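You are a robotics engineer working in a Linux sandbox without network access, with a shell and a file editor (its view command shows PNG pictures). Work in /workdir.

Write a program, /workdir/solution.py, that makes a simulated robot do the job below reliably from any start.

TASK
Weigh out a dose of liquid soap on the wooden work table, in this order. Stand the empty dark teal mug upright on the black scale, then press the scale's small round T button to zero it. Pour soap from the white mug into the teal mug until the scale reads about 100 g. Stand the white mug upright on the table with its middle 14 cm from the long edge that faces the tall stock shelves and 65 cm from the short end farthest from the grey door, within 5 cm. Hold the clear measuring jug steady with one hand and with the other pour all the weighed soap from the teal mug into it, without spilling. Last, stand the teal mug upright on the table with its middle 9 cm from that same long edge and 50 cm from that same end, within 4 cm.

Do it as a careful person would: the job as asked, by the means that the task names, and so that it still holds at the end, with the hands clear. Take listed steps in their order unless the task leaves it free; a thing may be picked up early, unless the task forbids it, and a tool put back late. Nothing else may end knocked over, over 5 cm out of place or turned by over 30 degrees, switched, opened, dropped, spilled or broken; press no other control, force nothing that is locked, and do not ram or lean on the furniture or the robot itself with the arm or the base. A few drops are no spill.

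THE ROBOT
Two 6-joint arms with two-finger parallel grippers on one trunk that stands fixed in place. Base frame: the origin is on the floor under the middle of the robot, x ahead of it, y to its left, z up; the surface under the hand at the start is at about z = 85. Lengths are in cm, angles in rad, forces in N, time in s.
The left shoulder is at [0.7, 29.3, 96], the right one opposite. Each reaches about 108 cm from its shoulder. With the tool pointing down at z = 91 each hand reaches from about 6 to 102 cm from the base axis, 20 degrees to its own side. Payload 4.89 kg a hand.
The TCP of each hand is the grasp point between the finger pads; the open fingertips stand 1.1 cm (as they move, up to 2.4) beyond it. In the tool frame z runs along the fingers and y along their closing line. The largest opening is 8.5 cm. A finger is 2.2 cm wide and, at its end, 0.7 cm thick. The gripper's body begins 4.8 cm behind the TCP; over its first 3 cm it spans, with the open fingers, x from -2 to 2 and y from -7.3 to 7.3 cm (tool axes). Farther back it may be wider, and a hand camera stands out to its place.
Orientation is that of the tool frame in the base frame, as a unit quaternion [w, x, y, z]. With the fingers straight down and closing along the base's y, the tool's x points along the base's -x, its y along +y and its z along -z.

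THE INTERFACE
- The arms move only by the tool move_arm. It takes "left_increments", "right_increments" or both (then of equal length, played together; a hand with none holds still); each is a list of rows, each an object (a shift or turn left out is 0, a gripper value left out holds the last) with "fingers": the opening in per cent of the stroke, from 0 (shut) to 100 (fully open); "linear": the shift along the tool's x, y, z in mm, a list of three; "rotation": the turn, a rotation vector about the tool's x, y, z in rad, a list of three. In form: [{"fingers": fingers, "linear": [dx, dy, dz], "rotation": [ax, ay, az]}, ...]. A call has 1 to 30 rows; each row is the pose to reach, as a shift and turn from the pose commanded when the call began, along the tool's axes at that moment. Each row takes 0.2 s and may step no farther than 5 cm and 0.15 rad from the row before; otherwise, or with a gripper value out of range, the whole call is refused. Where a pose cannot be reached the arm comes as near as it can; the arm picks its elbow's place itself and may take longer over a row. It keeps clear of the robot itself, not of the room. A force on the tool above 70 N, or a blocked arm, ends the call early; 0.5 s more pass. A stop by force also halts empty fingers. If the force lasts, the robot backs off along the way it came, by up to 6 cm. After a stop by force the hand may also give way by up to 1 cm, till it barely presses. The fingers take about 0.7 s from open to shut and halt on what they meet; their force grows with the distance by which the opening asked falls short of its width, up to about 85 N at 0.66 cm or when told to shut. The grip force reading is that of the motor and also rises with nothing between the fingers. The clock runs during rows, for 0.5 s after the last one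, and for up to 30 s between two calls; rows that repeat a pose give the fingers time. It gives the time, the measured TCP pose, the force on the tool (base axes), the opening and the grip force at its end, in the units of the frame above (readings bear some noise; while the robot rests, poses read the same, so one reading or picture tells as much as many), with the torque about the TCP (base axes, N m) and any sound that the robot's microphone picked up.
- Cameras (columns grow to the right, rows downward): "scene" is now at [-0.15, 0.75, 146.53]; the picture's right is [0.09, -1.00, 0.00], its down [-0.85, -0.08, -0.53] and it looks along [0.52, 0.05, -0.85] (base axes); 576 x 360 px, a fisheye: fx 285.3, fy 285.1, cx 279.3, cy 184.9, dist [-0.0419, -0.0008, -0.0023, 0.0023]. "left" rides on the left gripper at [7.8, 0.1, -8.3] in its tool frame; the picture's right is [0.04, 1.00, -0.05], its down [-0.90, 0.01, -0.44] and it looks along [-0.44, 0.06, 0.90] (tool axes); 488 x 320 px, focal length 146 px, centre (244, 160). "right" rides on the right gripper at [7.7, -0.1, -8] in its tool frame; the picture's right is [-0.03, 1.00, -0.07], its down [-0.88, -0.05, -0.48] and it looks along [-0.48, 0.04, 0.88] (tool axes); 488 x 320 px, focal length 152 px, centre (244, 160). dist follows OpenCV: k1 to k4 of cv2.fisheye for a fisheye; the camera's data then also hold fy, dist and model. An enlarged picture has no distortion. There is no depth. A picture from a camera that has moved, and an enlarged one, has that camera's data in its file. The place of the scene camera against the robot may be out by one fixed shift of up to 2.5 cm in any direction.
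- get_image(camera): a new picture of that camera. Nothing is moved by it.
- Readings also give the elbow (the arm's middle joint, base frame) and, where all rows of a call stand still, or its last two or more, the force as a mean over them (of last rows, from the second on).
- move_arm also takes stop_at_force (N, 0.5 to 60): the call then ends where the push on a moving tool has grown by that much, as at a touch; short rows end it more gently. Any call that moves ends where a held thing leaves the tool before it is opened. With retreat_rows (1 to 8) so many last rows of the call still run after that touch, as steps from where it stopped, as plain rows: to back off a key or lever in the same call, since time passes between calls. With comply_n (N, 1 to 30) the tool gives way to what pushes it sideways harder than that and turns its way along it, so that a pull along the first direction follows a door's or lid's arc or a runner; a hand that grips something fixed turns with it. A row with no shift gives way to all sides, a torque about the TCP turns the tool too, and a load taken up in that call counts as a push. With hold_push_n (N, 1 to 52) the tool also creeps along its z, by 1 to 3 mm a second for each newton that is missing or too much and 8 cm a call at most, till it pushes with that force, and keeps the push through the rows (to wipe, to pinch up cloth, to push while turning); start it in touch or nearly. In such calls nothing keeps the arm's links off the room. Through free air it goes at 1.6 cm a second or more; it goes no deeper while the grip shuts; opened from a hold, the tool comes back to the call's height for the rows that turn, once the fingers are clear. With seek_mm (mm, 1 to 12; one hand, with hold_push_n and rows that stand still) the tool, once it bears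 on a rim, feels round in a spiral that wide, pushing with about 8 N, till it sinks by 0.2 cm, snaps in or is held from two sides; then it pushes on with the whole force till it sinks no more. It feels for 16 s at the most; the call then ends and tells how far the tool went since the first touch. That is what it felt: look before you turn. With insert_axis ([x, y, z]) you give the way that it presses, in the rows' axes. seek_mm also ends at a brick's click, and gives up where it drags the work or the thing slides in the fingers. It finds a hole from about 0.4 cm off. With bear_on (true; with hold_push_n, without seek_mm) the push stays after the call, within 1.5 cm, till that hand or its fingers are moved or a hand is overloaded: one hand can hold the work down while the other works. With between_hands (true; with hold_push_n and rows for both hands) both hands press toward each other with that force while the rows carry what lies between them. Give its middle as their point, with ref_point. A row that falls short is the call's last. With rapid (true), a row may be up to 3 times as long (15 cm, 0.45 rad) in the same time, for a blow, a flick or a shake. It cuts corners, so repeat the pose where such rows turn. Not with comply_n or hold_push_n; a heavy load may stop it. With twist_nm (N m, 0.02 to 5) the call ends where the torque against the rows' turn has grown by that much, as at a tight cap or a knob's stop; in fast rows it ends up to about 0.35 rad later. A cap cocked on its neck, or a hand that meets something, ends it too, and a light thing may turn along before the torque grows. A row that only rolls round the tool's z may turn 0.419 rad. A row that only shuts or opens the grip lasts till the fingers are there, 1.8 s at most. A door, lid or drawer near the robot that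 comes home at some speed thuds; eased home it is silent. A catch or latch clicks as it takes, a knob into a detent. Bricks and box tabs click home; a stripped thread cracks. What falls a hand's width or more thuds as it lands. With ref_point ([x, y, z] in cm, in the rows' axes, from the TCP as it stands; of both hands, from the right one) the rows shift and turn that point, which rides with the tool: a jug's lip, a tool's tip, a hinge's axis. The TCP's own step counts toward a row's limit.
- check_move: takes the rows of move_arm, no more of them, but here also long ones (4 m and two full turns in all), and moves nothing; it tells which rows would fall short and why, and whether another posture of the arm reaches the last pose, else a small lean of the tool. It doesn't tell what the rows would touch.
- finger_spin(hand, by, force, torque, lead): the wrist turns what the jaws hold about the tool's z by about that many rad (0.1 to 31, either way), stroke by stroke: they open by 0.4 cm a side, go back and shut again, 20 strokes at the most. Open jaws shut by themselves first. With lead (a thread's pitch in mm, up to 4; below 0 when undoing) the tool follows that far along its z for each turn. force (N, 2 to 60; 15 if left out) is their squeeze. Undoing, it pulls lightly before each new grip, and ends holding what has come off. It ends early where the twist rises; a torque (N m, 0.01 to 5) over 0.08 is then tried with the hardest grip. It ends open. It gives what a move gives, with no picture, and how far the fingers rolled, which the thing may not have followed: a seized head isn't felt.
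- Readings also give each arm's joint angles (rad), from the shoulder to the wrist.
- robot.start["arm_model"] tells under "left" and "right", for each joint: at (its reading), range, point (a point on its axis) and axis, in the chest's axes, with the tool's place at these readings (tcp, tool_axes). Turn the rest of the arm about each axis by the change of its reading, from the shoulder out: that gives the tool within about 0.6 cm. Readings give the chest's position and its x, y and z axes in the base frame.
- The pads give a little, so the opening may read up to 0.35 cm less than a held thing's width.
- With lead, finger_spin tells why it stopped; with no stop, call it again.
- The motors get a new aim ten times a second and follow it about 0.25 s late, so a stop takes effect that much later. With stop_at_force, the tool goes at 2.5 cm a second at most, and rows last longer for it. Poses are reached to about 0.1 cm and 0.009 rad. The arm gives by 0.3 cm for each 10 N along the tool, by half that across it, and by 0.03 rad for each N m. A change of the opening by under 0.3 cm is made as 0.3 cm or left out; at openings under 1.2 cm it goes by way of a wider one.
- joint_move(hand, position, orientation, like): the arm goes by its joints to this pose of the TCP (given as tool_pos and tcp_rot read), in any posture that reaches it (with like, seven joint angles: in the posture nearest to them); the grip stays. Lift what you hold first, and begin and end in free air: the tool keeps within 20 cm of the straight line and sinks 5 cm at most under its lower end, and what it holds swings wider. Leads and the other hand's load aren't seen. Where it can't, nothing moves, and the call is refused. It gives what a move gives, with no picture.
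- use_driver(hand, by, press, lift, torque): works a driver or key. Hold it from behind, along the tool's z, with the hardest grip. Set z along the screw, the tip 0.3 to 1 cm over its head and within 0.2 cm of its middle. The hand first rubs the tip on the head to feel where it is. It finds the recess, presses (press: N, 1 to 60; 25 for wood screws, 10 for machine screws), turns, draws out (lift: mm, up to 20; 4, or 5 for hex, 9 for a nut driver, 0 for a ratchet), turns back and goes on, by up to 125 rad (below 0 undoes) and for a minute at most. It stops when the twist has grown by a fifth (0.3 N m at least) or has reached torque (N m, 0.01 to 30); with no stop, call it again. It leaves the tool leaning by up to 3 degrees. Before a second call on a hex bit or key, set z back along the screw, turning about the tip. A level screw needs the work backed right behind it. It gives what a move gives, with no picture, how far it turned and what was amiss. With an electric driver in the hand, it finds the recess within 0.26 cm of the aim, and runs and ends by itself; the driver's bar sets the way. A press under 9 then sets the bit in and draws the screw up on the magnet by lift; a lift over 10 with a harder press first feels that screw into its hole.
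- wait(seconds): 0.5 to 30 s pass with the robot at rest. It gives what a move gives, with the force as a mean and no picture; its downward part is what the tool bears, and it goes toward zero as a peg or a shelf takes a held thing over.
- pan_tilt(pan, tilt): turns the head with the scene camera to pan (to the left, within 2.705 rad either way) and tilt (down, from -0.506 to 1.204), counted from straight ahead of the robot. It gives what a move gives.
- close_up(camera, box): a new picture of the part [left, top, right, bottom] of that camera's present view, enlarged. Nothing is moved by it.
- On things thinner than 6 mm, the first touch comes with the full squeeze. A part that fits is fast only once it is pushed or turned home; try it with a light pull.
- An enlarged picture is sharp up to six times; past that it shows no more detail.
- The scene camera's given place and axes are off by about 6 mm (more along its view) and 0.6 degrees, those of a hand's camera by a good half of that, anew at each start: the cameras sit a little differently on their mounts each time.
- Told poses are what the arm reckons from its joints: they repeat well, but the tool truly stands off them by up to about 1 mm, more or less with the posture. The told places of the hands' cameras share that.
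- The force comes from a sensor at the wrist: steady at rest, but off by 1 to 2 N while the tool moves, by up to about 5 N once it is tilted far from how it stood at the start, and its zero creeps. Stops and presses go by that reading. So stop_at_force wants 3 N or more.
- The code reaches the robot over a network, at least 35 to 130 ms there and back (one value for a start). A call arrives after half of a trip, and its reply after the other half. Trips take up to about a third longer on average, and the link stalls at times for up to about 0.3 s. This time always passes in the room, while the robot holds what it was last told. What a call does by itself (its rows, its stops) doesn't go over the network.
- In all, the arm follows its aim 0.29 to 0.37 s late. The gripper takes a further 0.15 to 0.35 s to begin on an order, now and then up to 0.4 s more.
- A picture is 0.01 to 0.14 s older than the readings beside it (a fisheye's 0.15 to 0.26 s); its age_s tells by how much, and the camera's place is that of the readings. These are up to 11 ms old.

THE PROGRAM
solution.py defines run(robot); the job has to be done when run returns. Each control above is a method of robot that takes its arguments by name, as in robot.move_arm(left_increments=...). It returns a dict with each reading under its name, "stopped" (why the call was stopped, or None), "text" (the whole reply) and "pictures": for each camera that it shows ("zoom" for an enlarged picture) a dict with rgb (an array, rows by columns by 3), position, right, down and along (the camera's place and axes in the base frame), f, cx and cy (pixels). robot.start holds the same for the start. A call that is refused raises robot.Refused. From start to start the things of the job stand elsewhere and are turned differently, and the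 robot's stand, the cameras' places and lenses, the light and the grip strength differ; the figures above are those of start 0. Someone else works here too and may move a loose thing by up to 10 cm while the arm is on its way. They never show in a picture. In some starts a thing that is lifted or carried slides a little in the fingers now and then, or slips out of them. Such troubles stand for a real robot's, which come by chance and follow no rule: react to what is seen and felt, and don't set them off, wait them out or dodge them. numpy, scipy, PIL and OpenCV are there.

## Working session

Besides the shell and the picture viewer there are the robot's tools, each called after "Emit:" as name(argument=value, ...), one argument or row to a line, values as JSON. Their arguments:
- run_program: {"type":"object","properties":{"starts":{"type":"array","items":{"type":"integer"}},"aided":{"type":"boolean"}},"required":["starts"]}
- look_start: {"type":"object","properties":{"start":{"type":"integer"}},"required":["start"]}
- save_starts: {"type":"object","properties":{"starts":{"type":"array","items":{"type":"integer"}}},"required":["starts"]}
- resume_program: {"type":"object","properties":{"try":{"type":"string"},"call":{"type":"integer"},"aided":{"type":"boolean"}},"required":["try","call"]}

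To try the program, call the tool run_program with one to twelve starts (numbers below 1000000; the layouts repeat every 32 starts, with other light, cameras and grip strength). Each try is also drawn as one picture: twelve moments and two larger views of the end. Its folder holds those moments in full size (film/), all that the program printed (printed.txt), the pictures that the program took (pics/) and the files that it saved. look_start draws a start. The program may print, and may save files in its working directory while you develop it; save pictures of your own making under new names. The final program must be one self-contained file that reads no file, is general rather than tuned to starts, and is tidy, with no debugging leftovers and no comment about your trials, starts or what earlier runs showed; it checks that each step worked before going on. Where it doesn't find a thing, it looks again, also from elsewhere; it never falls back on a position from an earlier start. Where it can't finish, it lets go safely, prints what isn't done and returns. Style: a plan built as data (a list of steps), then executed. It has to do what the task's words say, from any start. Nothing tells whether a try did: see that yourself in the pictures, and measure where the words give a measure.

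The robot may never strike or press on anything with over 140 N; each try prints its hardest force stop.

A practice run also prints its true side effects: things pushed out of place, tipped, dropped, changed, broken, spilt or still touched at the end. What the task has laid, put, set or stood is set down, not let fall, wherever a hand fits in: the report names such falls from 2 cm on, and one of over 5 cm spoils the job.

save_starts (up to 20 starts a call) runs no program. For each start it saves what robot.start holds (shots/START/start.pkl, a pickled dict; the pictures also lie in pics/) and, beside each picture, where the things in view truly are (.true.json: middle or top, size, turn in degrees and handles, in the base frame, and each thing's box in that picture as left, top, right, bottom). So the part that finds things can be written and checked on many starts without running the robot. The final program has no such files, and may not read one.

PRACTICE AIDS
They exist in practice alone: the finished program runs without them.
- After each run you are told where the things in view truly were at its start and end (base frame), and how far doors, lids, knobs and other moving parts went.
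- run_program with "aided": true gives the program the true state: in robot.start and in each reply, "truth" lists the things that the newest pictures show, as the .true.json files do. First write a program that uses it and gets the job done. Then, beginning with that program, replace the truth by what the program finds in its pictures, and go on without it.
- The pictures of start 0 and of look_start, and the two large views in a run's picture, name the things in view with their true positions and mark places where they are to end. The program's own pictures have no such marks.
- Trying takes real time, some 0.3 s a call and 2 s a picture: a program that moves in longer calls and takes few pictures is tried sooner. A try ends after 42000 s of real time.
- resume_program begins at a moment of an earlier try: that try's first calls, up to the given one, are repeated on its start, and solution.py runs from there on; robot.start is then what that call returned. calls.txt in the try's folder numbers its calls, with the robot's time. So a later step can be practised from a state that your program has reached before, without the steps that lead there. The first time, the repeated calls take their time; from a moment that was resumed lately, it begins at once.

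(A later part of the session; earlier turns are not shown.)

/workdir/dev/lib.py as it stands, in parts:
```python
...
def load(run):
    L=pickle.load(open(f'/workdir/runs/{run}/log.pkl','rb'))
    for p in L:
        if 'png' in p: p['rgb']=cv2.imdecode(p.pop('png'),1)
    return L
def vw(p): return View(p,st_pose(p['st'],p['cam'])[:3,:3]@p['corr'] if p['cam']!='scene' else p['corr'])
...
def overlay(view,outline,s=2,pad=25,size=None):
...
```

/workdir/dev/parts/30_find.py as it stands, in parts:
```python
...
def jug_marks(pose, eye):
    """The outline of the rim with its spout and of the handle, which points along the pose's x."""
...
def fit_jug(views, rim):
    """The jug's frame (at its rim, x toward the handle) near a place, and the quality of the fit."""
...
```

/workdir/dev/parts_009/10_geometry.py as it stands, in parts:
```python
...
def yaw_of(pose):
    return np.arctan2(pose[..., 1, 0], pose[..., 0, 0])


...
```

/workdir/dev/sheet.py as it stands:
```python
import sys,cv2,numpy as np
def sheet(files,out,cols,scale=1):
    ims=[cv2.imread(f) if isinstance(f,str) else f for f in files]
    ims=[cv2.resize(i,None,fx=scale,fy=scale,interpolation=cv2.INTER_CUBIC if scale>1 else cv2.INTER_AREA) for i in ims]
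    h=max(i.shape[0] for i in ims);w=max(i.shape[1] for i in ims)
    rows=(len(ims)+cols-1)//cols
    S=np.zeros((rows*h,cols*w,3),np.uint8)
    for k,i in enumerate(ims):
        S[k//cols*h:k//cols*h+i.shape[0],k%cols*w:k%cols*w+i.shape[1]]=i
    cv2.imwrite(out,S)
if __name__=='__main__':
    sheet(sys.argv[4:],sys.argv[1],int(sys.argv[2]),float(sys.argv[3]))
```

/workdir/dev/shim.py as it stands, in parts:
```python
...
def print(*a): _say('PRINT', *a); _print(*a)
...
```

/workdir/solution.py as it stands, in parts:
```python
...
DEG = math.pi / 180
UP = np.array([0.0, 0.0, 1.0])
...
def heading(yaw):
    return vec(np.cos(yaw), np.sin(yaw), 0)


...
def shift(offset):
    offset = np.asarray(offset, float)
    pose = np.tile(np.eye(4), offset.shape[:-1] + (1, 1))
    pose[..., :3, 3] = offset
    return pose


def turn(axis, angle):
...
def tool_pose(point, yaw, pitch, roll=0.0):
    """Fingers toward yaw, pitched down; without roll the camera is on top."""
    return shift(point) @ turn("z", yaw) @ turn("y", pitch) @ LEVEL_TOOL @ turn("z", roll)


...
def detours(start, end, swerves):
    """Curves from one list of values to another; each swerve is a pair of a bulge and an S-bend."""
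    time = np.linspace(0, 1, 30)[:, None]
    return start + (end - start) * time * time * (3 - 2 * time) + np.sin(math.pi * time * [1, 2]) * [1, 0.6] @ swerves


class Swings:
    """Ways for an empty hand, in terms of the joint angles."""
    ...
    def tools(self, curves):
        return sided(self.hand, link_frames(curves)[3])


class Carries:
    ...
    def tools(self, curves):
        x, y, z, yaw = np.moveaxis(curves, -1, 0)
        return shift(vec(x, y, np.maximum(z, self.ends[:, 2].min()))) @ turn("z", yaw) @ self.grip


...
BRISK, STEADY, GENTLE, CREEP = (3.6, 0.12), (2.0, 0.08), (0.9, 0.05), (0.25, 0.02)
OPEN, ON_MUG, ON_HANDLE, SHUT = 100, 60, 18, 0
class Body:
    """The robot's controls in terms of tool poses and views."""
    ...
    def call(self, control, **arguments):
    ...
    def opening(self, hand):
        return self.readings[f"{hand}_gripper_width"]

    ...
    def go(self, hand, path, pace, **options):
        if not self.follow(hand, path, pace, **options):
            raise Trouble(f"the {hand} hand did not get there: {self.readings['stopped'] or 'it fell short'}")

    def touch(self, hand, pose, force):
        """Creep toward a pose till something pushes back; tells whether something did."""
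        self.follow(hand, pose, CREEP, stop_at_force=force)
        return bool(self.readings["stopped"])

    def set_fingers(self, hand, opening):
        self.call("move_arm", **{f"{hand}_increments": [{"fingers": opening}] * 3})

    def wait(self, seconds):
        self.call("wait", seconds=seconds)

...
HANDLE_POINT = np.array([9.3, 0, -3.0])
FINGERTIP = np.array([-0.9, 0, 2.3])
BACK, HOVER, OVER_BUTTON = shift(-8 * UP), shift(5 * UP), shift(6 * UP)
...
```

Emit:
resume_program(
  try="013_start65",
  call=175,
  aided=true,
)

```text
start 65: the program crashed; ended at 249 s after 0 calls; force stops 0; side effects: tooth mug is still touched; picture: runs/014_start65/film.png
truly, at the start (base frame, cm): tooth mug middle [80.2, 11.1, 88.9], turned -169.0 degrees; table scale pan top [60.6, 14.1, 85.8], turned -180.0 degrees; tooth mug middle [91.5, 5.0, 88.9], turned -97.0 degrees; work table top [123.8, 20.7, 84.0], turned -175.0 degrees; measuring jug middle [41.4, 13.1, 91.3], turned 85.0 degrees; table scale middle [60.6, 15.9, 84.9], turned -180.0 degrees; nail brush middle [38.7, -1.2, 85.8], turned -158.0 degrees
truly, at the end (base frame, cm): tooth mug middle [30.4, 5.0, 112.6], turned 115.0 degrees; table scale pan top [60.6, 14.1, 85.8], turned -180.0 degrees; tooth mug middle [94.0, 17.9, 88.9], turned -66.0 degrees; work table top [123.8, 20.7, 84.0], turned -175.0 degrees; measuring jug middle [41.4, 13.1, 91.3], turned 85.0 degrees; nail brush middle [38.7, -1.2, 85.8], turned -158.0 degrees; bath thermometer middle [41.7, -19.5, 84.6], turned 170.0 degrees; blue cleaning cloth middle [58.5, -5.0, 84.1], its own corners [[65.7, 3.0, 84.1], [51.0, 2.1, 84.1], [51.5, -12.6, 84.1], [66.3, -11.7, 84.1]], 100% lying open; table scale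 middle [60.6, 15.9, 84.9], turned -180.0 degrees
truly, parts that move: water softener tap turns from 0 (shut) to 90 (open) degrees: 0 at the start, 0 to 0 on the way, 0 at the end; guest shampoo flip top turns from 0 (shut) to 150 (open) degrees: -0 at the start, -0 to -0 on the way, -0 at the end; plasters drawer slides from 0 (shut) to 272 (open) mm: 0 at the start, 0 to 0 on the way, 0 at the end
Traceback (most recent call last):
  File "solution.py", line 1629, in run
    body = Body(robot)
  File "solution.py", line 855, in __init__
    self.scene = robot.start["pictures"]["scene"]
                 ~~~~~~~~~~~~~~~~~~~~~~~^^^^^^^^^
KeyError: 'scene'
```

```bash
cd /workdir && sed -i 's/self.scene = robot.start\["pictures"\]\["scene"\]/self.scene = None/' solution.py
```

```text
(no output)
```

Emit:
resume_program(
  try="013_start65",
  call=175,
  aided=true,
)

```text
start 65: the program ran to its end; ended at 262 s after 17 calls; force stops 0; side effects: tooth mug is still touched; picture: runs/015_start65/film.png
truly, at the start (base frame, cm): tooth mug middle [80.2, 11.1, 88.9], turned -169.0 degrees; table scale pan top [60.6, 14.1, 85.8], turned -180.0 degrees; tooth mug middle [91.5, 5.0, 88.9], turned -97.0 degrees; work table top [123.8, 20.7, 84.0], turned -175.0 degrees; measuring jug middle [41.4, 13.1, 91.3], turned 85.0 degrees; table scale middle [60.6, 15.9, 84.9], turned -180.0 degrees; nail brush middle [38.7, -1.2, 85.8], turned -158.0 degrees
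truly, at the end (base frame, cm): tooth mug middle [30.5, 5.0, 112.6], turned 115.0 degrees; table scale pan top [60.6, 14.1, 85.8], turned -180.0 degrees; tooth mug middle [94.0, 17.9, 88.9], turned -66.0 degrees; work table top [123.8, 20.7, 84.0], turned -175.0 degrees; measuring jug middle [36.2, 17.9, 91.3], turned 42.0 degrees; table scale middle [60.6, 15.9, 84.9], turned -180.0 degrees; nail brush middle [38.7, -1.2, 85.8], turned -158.0 degrees; plasters drawer middle [61.1, 14.5, 71.5], slid to 0.0 (shut 0.0, open 27.2); blue cleaning cloth middle [58.5, -5.0, 84.1], its own corners [[65.7, 3.0, 84.1], [51.0, 2.1, 84.1], [51.5, -12.6, 84.1], [66.3, -11.7, 84.1]], 100% lying open; bath thermometer middle [41.7, -19.5, 84.6], turned 170.0 degrees
truly, parts that move: table scale tare button slides from 0 (shut) to 2 (open) mm: -0 at the start, -0 to -0 on the way, -0 at the end; plasters drawer slides from 0 (shut) to 272 (open) mm: 0 at the start, 0 to 0 on the way, 0 at the end
[50.26, 37.74, 124.43] [-0.4, -1.3, 1.0] [([41.4, 13.1, 91.3], 85.0, 0)]
None [49.3, 35.47, 112.85] [-0.1, -1.1, 0.9] [([41.4, 13.1, 91.3], 85.0, 0)]
None [47.64, 33.52, 107.39] [0.1, -1.1, 1.2] [([41.4, 13.1, 91.3], 85.0, 0)]
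None [46.05, 31.76, 103.87] [0.2, -1.4, 0.8] [([41.4, 13.1, 91.3], 85.0, 0)]
None [44.36, 30.21, 101.26] [0.8, -1.3, 0.7] [([41.4, 13.1, 91.3], 85.0, 0)]
None [43.01, 28.9, 99.53] [1.1, -1.5, 0.9] [([36.0, 17.7, 91.5], 42.0, 3)]
None [42.47, 28.39, 98.87] [1.1, -1.9, 0.5] [([36.2, 17.9, 91.3], 42.0, 0)]
None [42.29, 28.2, 98.64] [1.2, -1.6, 0.7] [([36.2, 17.9, 91.3], 42.0, 0)]
[42.29, 28.2, 98.64] [0.9, -1.7, 1.0] [([36.2, 17.9, 91.3], 42.0, 0)]
```

```bash
cd /workdir && cat dev/parts/*.py | sed 's/self.scene = robot.start\["pictures"\]\["scene"\]/self.scene = None/' > solution.py; cat >> solution.py <<'E'

PUT_BACK = False
def run(robot):
    body = Body(robot)
    end = tool_pose([42.21, 28.19, 98.67], -94 * DEG, 20 * DEG)
    def swing(end):
        fam = Swings("left", body.aims["left"], end)
        body.go("left", fam.tools(detours(*fam.ends, np.zeros((1, 2, 6))))[0][1:], BRISK)
    def tell():
        r = body.call("get_image", camera="scene")
        t = [t for t in r.get("truth", []) if t["name"] == "measuring jug"][0]
        print(body.readings["left_tool_pos"], body.readings["left_force"], body.opening("left"), t["centre"], t["yaw"], t["tilt"])
        return shift(np.array(t["centre"]) - 1.35 * heading(t["yaw"] * DEG) + 7.25 * UP) @ turn("z", t["yaw"] * DEG)
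    home = tell()
    swing(end)
    body.wait(2)
    jug = tell()
    grip = tool_pose(HANDLE_POINT, math.pi, 46 * DEG)
    swing(shift(15 * UP) @ end)
    swing(shift(15 * UP) @ jug @ grip @ BACK)
    swing(jug @ grip @ BACK)
    body.go("left", jug @ grip, GENTLE)
    body.set_fingers("left", ON_HANDLE)
    tell()
    if PUT_BACK:
        body.go("left", [shift(1.5 * UP) @ jug @ grip, shift(1.5 * UP) @ home @ grip], GENTLE)
        tell()
        body.touch("left", shift(-1.5 * UP) @ home @ grip, 4)
    body.set_fingers("left", OPEN)
    body.go("left", body.aims["left"] @ BACK, GENTLE)
    body.wait(2)
    tell()
E
```

```text
(no output)
```

Emit:
resume_program(
  try="013_start65",
  call=175,
  aided=true,
)

```text
start 65: the program ran to its end; ended at 276 s after 14 calls; force stops 0; side effects: jug was pushed out of place; tooth mug is still touched; picture: runs/016_start65/film.png
truly, at the start (base frame, cm): tooth mug middle [80.2, 11.1, 88.9], turned -169.0 degrees; table scale pan top [60.6, 14.1, 85.8], turned -180.0 degrees; tooth mug middle [91.5, 5.0, 88.9], turned -97.0 degrees; work table top [123.8, 20.7, 84.0], turned -175.0 degrees; measuring jug middle [41.4, 13.1, 91.3], turned 85.0 degrees; table scale middle [60.6, 15.9, 84.9], turned -180.0 degrees; nail brush middle [38.7, -1.2, 85.8], turned -158.0 degrees
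truly, at the end (base frame, cm): tooth mug middle [30.5, 5.0, 112.6], turned 115.0 degrees; table scale pan top [60.6, 14.1, 85.8], turned -180.0 degrees; tooth mug middle [94.0, 17.9, 88.9], turned -66.0 degrees; work table top [123.8, 20.7, 84.0], turned -175.0 degrees; measuring jug middle [36.1, 18.0, 91.3], turned 41.0 degrees; table scale middle [60.6, 15.9, 84.9], turned -180.0 degrees; nail brush middle [38.7, -1.2, 85.8], turned -158.0 degrees; plasters drawer middle [61.1, 14.5, 71.5], slid to 0.0 (shut 0.0, open 27.2); blue cleaning cloth middle [58.5, -5.0, 84.1], its own corners [[65.7, 3.0, 84.1], [51.0, 2.1, 84.1], [51.5, -12.6, 84.1], [66.3, -11.7, 84.1]], 100% lying open; bath thermometer middle [41.7, -19.5, 84.6], turned 170.0 degrees; guest shampoo flip top middle [73.4, -6.5, 91.6], turned to -0.0 degrees (shut 0.0, open 150.0)
truly, parts that move: table scale tare button slides from 0 (shut) to 2 (open) mm: -0 at the start, -0 to -0 on the way, -0 at the end; plasters drawer slides from 0 (shut) to 272 (open) mm: 0 at the start, 0 to 0 on the way, 0 at the end; guest shampoo flip top turns from 0 (shut) to 150 (open) degrees: -0 at the start, -0 to -0 on the way, -0 at the end
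[50.26, 37.74, 124.43] [-0.4, -1.3, 1.0] 8.51 [41.4, 13.1, 91.3] 85.0 0
[42.31, 28.24, 98.66] [0.7, -1.4, 0.3] 8.51 [36.2, 17.9, 91.3] 42.0 0
[42.17, 23.27, 95.54] [1.8, -0.4, 1.1] 2.15 [36.1, 17.9, 91.3] 41.0 0
[46.28, 27.02, 101.29] [0.2, -1.0, 0.5] 8.51 [36.1, 18.0, 91.3] 41.0 0
```

```bash
cd /workdir && sed -i 's/^PUT_BACK = False/PUT_BACK = True/' solution.py
```

```text
(no output)
```

Emit:
resume_program(
  try="013_start65",
  call=175,
  aided=true,
)

```text
start 65: the program ran to its end; ended at 283 s after 17 calls; force stops 0; side effects: tooth mug is still touched; picture: runs/017_start65/film.png
truly, at the start (base frame, cm): tooth mug middle [80.2, 11.1, 88.9], turned -169.0 degrees; table scale pan top [60.6, 14.1, 85.8], turned -180.0 degrees; tooth mug middle [91.5, 5.0, 88.9], turned -97.0 degrees; work table top [123.8, 20.7, 84.0], turned -175.0 degrees; measuring jug middle [41.4, 13.1, 91.3], turned 85.0 degrees; table scale middle [60.6, 15.9, 84.9], turned -180.0 degrees; nail brush middle [38.7, -1.2, 85.8], turned -158.0 degrees
truly, at the end (base frame, cm): tooth mug middle [30.5, 5.0, 112.6], turned 115.0 degrees; table scale pan top [60.6, 14.1, 85.8], turned -180.0 degrees; tooth mug middle [94.0, 17.9, 88.9], turned -66.0 degrees; work table top [123.8, 20.7, 84.0], turned -175.0 degrees; measuring jug middle [41.3, 13.0, 91.3], turned 84.0 degrees; table scale middle [60.6, 15.9, 84.9], turned -180.0 degrees; nail brush middle [38.7, -1.2, 85.8], turned -158.0 degrees; plasters drawer middle [61.1, 14.5, 71.5], slid to 0.0 (shut 0.0, open 27.2); blue cleaning cloth middle [58.5, -5.0, 84.1], its own corners [[65.7, 3.0, 84.1], [51.0, 2.1, 84.1], [51.5, -12.6, 84.1], [66.3, -11.7, 84.1]], 100% lying open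; bath thermometer middle [41.7, -19.5, 84.6], turned 170.0 degrees
truly, parts that move: table scale tare button slides from 0 (shut) to 2 (open) mm: -0 at the start, -0 to -0 on the way, -0 at the end; plasters drawer slides from 0 (shut) to 272 (open) mm: 0 at the start, 0 to 0 on the way, 0 at the end
[50.26, 37.74, 124.43] [-0.4, -1.3, 1.0] 8.51 [41.4, 13.1, 91.3] 85.0 0
[42.31, 28.24, 98.66] [0.7, -1.4, 0.3] 8.51 [36.2, 17.9, 91.3] 42.0 0
[42.17, 23.27, 95.54] [1.8, -0.4, 1.1] 2.15 [36.1, 17.9, 91.3] 41.0 0
[42.14, 21.09, 96.98] [0.2, -1.0, -0.1] 2.15 [41.4, 13.1, 92.7] 84.0 0
[42.6, 26.54, 101.26] [0.0, -1.4, 0.9] 8.51 [41.3, 13.0, 91.3] 84.0 0
```

```bash
cd /workdir && grep -E "jug" runs/013_start71/log.txt | cut -c1-140 | tail -8; cat dev/parts/*.py | sed 's/self.scene = robot.start\["pictures"\]\["scene"\]/self.scene = None/' > solution.py; cat >> solution.py <<'E'

def run(robot):
    body = Body(robot)
    def swing(end):
        fam = Swings("left", body.aims["left"], end)
        body.go("left", fam.tools(detours(*fam.ends, np.zeros((1, 2, 6))))[0][1:], BRISK)
    tool = tool_pose([72.5, 16, 85.2], -90 * DEG, 70 * DEG) @ shift(-FINGERTIP)
    body.set_fingers("left", SHUT)
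    swing(shift(25 * UP) @ tool)
    body.go("left", tool, GENTLE, stop_at_force=8)
    print(body.touch("left", shift([-5, 0, 0]) @ tool, 15), body.readings["left_tool_pos"], body.readings["left_force"])
    body.go("left", [tool, shift(15 * UP) @ tool], GENTLE)
E
```

```text
193  264.6 p103 BEGIN take the jug's handle right [ 43.64   0.79 101.19] y96 p33  cost 0.04 best 0.04
195  264.6 p105   find jug 2 [46.67 14.27 99.83] q 0.22 err [ 0.29  0.33  0.08 -0.36]
195  264.6 p105 PRINT Trouble while trying to hold the jug and pour the soap into it: the measuring jug seems to have been moved.
211  293.8 p113   find jug 1 [46.72 14.33 99.83] q 0.33 err [  0.34   0.38   0.08 -12.  ]
226  329.8 p119 BEGIN take the jug's handle right [ 44.77  -1.56 101.19] y83 p33  cost 0.04 best 0.04
228  329.8 p121   find jug 2 [46.74 14.31 99.83] q 0.23 err [ 0.35  0.36  0.08 -0.28]
251  414.7 p127 STEP hold the jug and pour the soap into it True real 4362 cpu 53
266  443.5 p134   find jug 1 [46.42 14.3  99.83] q 0.39 err [0.32 0.35 0.08 0.8 ]
```

Emit:
resume_program(
  try="013_start65",
  call=175,
  aided=true,
)

```text
start 65: the program ran to its end; ended at 277 s after 5 calls; force stops 0; side effects: tooth mug is still touched; picture: runs/018_start65/film.png
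truly, at the start (base frame, cm): tooth mug middle [80.2, 11.1, 88.9], turned -169.0 degrees; table scale pan top [60.6, 14.1, 85.8], turned -180.0 degrees; tooth mug middle [91.5, 5.0, 88.9], turned -97.0 degrees; work table top [123.8, 20.7, 84.0], turned -175.0 degrees; measuring jug middle [41.4, 13.1, 91.3], turned 85.0 degrees; table scale middle [60.6, 15.9, 84.9], turned -180.0 degrees; nail brush middle [38.7, -1.2, 85.8], turned -158.0 degrees
truly, at the end (base frame, cm): tooth mug middle [30.4, 4.9, 112.6], turned 113.0 degrees; table scale pan top [58.4, 14.1, 85.8], turned 180.0 degrees; tooth mug middle [94.0, 17.9, 88.9], turned -66.0 degrees; work table top [123.8, 20.7, 84.0], turned -175.0 degrees; measuring jug middle [41.4, 13.1, 91.3], turned 85.0 degrees; table scale middle [58.4, 15.9, 84.9], turned 180.0 degrees; face cream lid middle [80.5, -0.7, 88.2], turned -175.0 degrees; face cream jar middle [80.5, -0.7, 86.3], turned -175.0 degrees; guest shampoo flip top middle [73.4, -6.5, 91.6], turned to -0.0 degrees (shut 0.0, open 150.0); guest shampoo bottle middle [73.4, -6.6, 87.6], turned 180.0 degrees; nail brush middle [38.7, -1.2, 85.8], turned -158.0 degrees; blue cleaning cloth middle [58.5, -5.0, 84.1], its own corners [[65.7, 3.0, 84.1], [51.0, 2.1, 84.1], [51.5, -12.6, 84.1], [66.3, -11.7, 84.1]], 100% lying open; plasters drawer middle [61.1, 14.5, 71.5], slid to 0.0 (shut 0.0, open 27.2); water softener tap middle [82.9, -17.2, 107.5], turned to 0.0 degrees (shut 0.0, open 90.0); laundry token middle [99.1, 2.2, 84.1], turned -178.0 degrees; bath thermometer middle [41.7, -19.5, 84.6], turned 170.0 degrees
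truly, parts that move: table scale tare button slides from 0 (shut) to 2 (open) mm: -0 at the start, -0 to -0 on the way, -0 at the end; water softener tap turns from 0 (shut) to 90 (open) degrees: 0 at the start, 0 to 0 on the way, 0 at the end; plasters drawer slides from 0 (shut) to 272 (open) mm: 0 at the start, 0 to 0 on the way, 0 at the end; cloths drawer slides from 0 (shut) to 272 (open) mm: 0 at the start, 0 to 0 on the way, 0 at the end; guest shampoo flip top turns from 0 (shut) to 150 (open) degrees: -0 at the start, -0 to -0 on the way, -0 at the end
False [67.5, 15.96, 87.73] [2.6, -0.1, 4.1]
```

```bash
cd /workdir && grep -h "find jug" runs/01[023]_*/log.txt | python -c "
import sys,re,numpy as np
R=[]
for l in sys.stdin:
    m=re.search(r'find jug (\d) .* q ([\d.]+) err \[(.*)\]',l)
    if m: R.append([int(m[1]),float(m[2])]+[float(x) for x in m[3].split()])
R=np.array(R)
for n in (1,2):
    r=R[R[:,0]==n]; print(n,len(r),np.histogram(abs(r[:,-1]),[0,2,4,6,9,15,30,181])[0])
"; sed -n '/^def jug_outline/,/^def find_softener/p' dev/parts/30_find.py; sed -n '1,40p' dev/parts/30_find.py; sed -n '/^def climb/,$p' dev/parts/20_view.py; grep -n "^def \|^class " dev/parts/20_view.py dev/parts/30_find.py dev/parts/10_geometry.py | cut -d: -f3- | tr '\n' ';'
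```

```text
1 222 [212   9   0   0   1   0   0]
2 38 [23  3  0  0  7  1  4]
# ---------------------------------------------------------------- finding things

def mean_match(views, outline, slack, signed=False):
    return np.mean([view.match(outline, slack, signed) for view in views], 0)


def peaks(spots, merit, count):
    """The best spots, at least 3 cm from each other."""
    best = []
    for _ in range(count):
        best.append(spots[merit.argmax()])
        merit = np.where(apart(spots, best[-1]) < 3, -1, merit)
    return best


def finest(fits):
    """The best of some (result, quality) pairs."""
    return max(fits, key=lambda fit: fit[1])


def camera_correction(shots):
    """The error of a hand camera's told place (tool axes), from (view, tool pose) pairs of the open pads."""
    pad = chain([(-1.1, 4.38, -2.4), (-1.1, 4.38, 1.1), (1.1, 4.38, 1.1), (1.1, 4.38, -2.4)], 10)
    pads = np.concatenate([pad, pad[:, ::-1] * [1, -1, 1]])

    def score(errors, slack):
        return np.mean([view.match(place(tool, pads - errors[..., None, None, :]), slack, True)
                        for view, tool in shots], 0)

    trials = grid(*[around(0, 1.35, 0.15)] * 3)
    return climb(score, trials[score(trials, 0.15).argmax()], [1, 1, 1], (0.12, 0.06))


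def table_pose(x, y, z, yaw):
    """The table's frame: origin at its near corner on the shelves' side, x along the long edge."""
    return shift(vec(x, y, z)) @ turn("z", yaw)


# Blur makes the bright table top look a little wider than it is.
TABLE_SIDE = chain([(90, 0.5, -0.2), (1, 0.5, -0.2)], 60)
def climb(score, start, steps, slacks):
    """Refine parameters by maximising score(parameters, slack) with less and less slack."""
    best, steps = np.asarray(start, float), np.asarray(steps, float)
    simplex = np.vstack([np.zeros(len(best)), np.eye(len(best))])
    for slack in slacks:
        result = optimize.minimize(lambda x: -score(best + x * steps * slack, slack), simplex[0], method="Nelder-Mead",
                                   options={"initial_simplex": simplex, "xatol": 0.05, "fatol": 1e-4})
        best = best + result.x * steps * slack
    return best, -result.fun


def sample(image, pixels):;def blur(image, sigma):;class View:;def segments(points):;def chain(corners, pieces):;def ring(radius, height, pieces=32, start=0.0, span=2 * math.pi):;def climb(score, start, steps, slacks):;def mean_match(views, outline, slack, signed=False):;def peaks(spots, merit, count):;def finest(fits):;def camera_correction(shots):;def table_pose(x, y, z, yaw):;def find_table(views):;def rectangle(size, pieces, trim=0.0):;def scale_outline(scale, eye):;def fit_scale(views, guess, reach):;def table_spots(table, step, height, far=85):;def refine_scale(view, guess):;def find_scale(views, table):;def cup_outline(pose, eye, rims, foot, height):;def mug_outline(pose, eye):;def mug_match(views, pose, slack):;def wood_hue(view, table):;def mug_colour(view, name, rims, wood):;def find_mug(views, name, table, spots):;def inner_ring(depth, eye):;def fit_held(view, mug, upright):;def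 soap_level(view, mug):;def jug_body(pose, eye):;def jug_marks(pose, eye):;def spot_jug(views, spots):;def fit_jug(views, rim):;def head_correction(view, table, scale, rims):;def posts(pose, rows):;def find_softener(view, table):;def find_press(view, table):;def find_vivid(views, table, red_green, green_blue, girth, levels, radius, height):;def find_bystanders(overview, views, table):;def vec(*parts):;def heading(yaw):;def wrap(angle):;def length(vectors):;def apart(a, b):;def shift(offset):;def turn(axis, angle):;def place(pose, points):;def place_each(poses, outlines):;def origin(pose):;def yaw_of(pose):;def rotvec(pose):;def tool_pose(point, yaw, pitch, roll=0.0):;def blend(a, b, share):;def paced(path, step, swing):;def grid(*ranges):;def around(middle, reach, step):;
```

```bash
cd /workdir && sed -n '/^def jug_body/,/^def head_correction/p' dev/parts/30_find.py; cat > dev/t_jugyaw.py <<'E'
exec(open('/workdir/dev/lib.py').read())
L=load('013_start71'); v=vw(L[113]); rim=np.array([46.72,14.33,99.83])
ims=[]
for yaw in (-97,-85):
    pose=shift(rim)@turn('z',yaw*DEG); ims.append(overlay(v,np.concatenate([jug_marks(pose,v.eye if hasattr(v,'eye') else v.position)]),3,30,450))
print(yaw_of(fit_jug([v],rim)[0])/DEG)
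sheet(ims,'pics/a.png',2,1.0)
E
python dev/t_jugyaw.py
```

```text
def jug_body(pose, eye):
    return cup_outline(pose, eye, (JUG_RIM,), JUG_FOOT, JUG_HEIGHT)


def jug_marks(pose, eye):
    """The outline of the rim with its spout and of the handle, which points along the pose's x."""
    angles = np.linspace(-math.pi, math.pi, 61)
    rim = segments(heading(angles + math.pi) * (JUG_RIM + (JUG_SPOUT - JUG_RIM) * np.exp(-(angles / 0.3) ** 2))[:, None])
    spine = chain(HANDLE_EDGE, 3)
    along = spine[:, 1] - spine[:, 0]
    thin = np.cross(along / length(along)[:, None], [0, 1, 0]) * 0.6
    wide = np.array([0, 1.05, 0])
    normal = np.cross(along, place(np.linalg.inv(pose), eye)[..., None, :] - spine.mean(1))
    a, b = (normal * thin).sum(-1, keepdims=True), (normal * wide).sum(-1, keepdims=True)
    bulge = ((a * thin + b * wide) / (np.hypot(a, b) + 1e-9))[..., None, :]
    rim = np.broadcast_to(rim, pose.shape[:-2] + rim.shape)
    return place_each(pose, np.concatenate([rim, spine + bulge, spine - bulge], -3))


def spot_jug(views, spots):
    """The likeliest two of these places for the jug's rim."""
    return peaks(spots, np.mean([view.match(jug_body(shift(spots), view.eye), 0.45) for view in views], 0), 2)


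def fit_jug(views, rim):
    """The jug's frame (at its rim, x toward the handle) near a place, and the quality of the fit."""
    def pose(p):
        return shift(rim + vec(p[..., 0], p[..., 1], 0)) @ turn("z", p[..., 2])

    def score(p, slack):
        return np.mean([view.match(jug_marks(pose(p), view.eye), slack)
                        + 0.4 * view.match(jug_body(pose(p), view.eye)[..., :FLANK_PIECES, :, :], slack) for view in views], 0) / 1.4

    trials = grid(around(0, 1.2, 0.4), around(0, 1.2, 0.4), np.arange(-180, 180, 4) * DEG)
    best, quality = climb(score, trials[score(trials, 0.25).argmax()], [1, 1, 0.15], (0.25, 0.12))
    return pose(best), quality


def head_correction(view, table, scale, rims):
-83.92382508535603
```

View /workdir/pics/a.png

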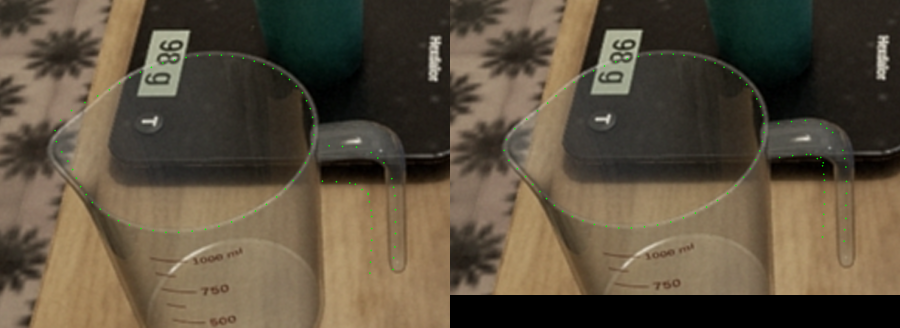

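```bash
cd /workdir && for r in 009 010 012; do python dev/t_moved.py $r | grep -v '\[\]' | cut -c1-200; done; for d in runs/012_start*; do n=$(sed -n '1,/STEP stand the teal mug on the scale/p' $d/log.txt | grep -c "BEGIN grip"); if [ $n -gt 1 ]; then echo $d; sed -n '/BEGIN grip the teal/,/fingers/p' $d/log.txt | head -5 | cut -c1-120; fi; done; grep -n "def blend" -A8 dev/parts/10_geometry.py
```

```text
010_start12 ['p38 t114 water softener tap [ 71.2 -45.8 109.3] -> [ 70.9 -45.  109.3]', 'p38 t114 water softener [ 68.  -48.6 102.5] -> [ 67.7 -47.7 102.5]', 'p48 t141 water softener tap [ 70.9 -45.  1
010_start34 ['p39 t107 worn soap end [114.7   0.1  85.9] -> [115.4  -7.1  85.9]']
010_start36 ['p17 t41 mug now [76.9  6.5 90.1] (9.4) d ways take close_in inspect_mug']
012_start12 ['p20 t43 mug now [ 74.8 -12.4  90.7] (8.8)  bring take close_in inspect_mug']
012_start13 ['p20 t43 mug now [95.4 -5.7 90.9] (7.3)  bring take close_in inspect_mug']
012_start39 ['p24 t64 mug now [80.8 20.2 90.2] (9.2) ttempt stand look_round overview']
012_start42 ['p20 t41 mug now [83.5  2.1 90.7] (5.7)  bring take close_in inspect_mug', 'p21 t45 mug now [81.5 -1.4 90.7] (4.0)  bring take close_in inspect_mug']
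runs/012_start12
 29   43.3 p19  BEGIN grip the teal mug left [76.54  1.   98.35] y-128 p45  cost 0.26 # 60
 30   43.3 p20    find teal 1 [ 74.99 -12.47  95.89] q 0.69 err [ 0.19 -0.07  0.29  0.  ]
 31   47.0 p20  BEGIN grip the teal mug left [77.83 -6.72 98.35] y-116 p45  cost 0.24 # 53
 32   47.0 p21    find teal 1 [ 74.97 -12.37  95.89] q 0.69 err [0.17 0.03 0.29 0.  ]
 34   49.6 p22    find teal 1 [ 74.99 -12.36  95.89] q 0.67 err [0.19 0.04 0.29 0.  ]
runs/012_start13
 29   42.7 p19  BEGIN grip the teal mug left [91.12  6.65 98.8 ] y-82 p45  cost 0.23 # 42
 30   42.7 p20    find teal 1 [95.24 -5.43 96.34] q 0.59 err [-0.16  0.27  0.54  0.  ]
 31   46.7 p20  BEGIN grip the teal mug left [91.68 -0.1  98.8 ] y-56 p45  cost 0.29 # 27
 32   46.7 p21    find teal 1 [95.3  -5.56 96.34] q 0.63 err [-0.1   0.14  0.54  0.  ]
 34   49.4 p22    find teal 1 [95.28 -5.58 96.34] q 0.59 err [-0.12  0.12  0.54  0.  ]
runs/012_start39
 29   41.1 p19  BEGIN grip the teal mug left [89.89 28.34 97.43] y-90 p45  cost 0.19 # 69
 30   41.1 p20    find teal 1 [89.9  21.91 94.97] q 0.71 err [ 0.1  -0.09 -0.13  0.  ]
 32   43.7 p21    find teal 1 [89.86 21.79 94.97] q 0.62 err [ 0.06 -0.21 -0.13  0.  ]
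 34   46.4 p22    held d [-0.29  0.03  0.45] 0.0 q 0.73 err [0.09 0.08 0.32 0.  ]
 36   49.9 p22    fingers left 60 7.0 66.3
runs/012_start42
 29   41.3 p19  BEGIN grip the teal mug left [87.14 13.59 98.49] y-98 p45  cost 0.19 # 63
 30   41.3 p20    find teal 1 [83.6   2.24 96.03] q 0.63 err [0.1  0.14 0.43 0.  ]
 31   44.8 p20  BEGIN grip the teal mug left [84.85  8.52 98.49] y-101 p45  cost 0.21 # 56
 32   44.8 p21    find teal 1 [81.53 -1.33 96.03] q 0.66 err [0.03 0.07 0.43 0.  ]
 33   48.3 p21  BEGIN grip the teal mug left [83.59  4.74 98.49] y-109 p45  cost 0.25 # 55
72:def blend(a, b, share):
73-    """The pose that lies a share of the way from a to b."""
74-    share = np.asarray(share, float)[..., None]
75-    pose = shift(a[..., :3, 3] + share * (b[..., :3, 3] - a[..., :3, 3]))
76-    pose[..., :3, :3] = a[..., :3, :3] @ Rotation.from_rotvec(share * rotvec(np.linalg.inv(a) @ b)).as_matrix()
77-    return pose
78-
79-
80-def paced(path, step, swing):
```

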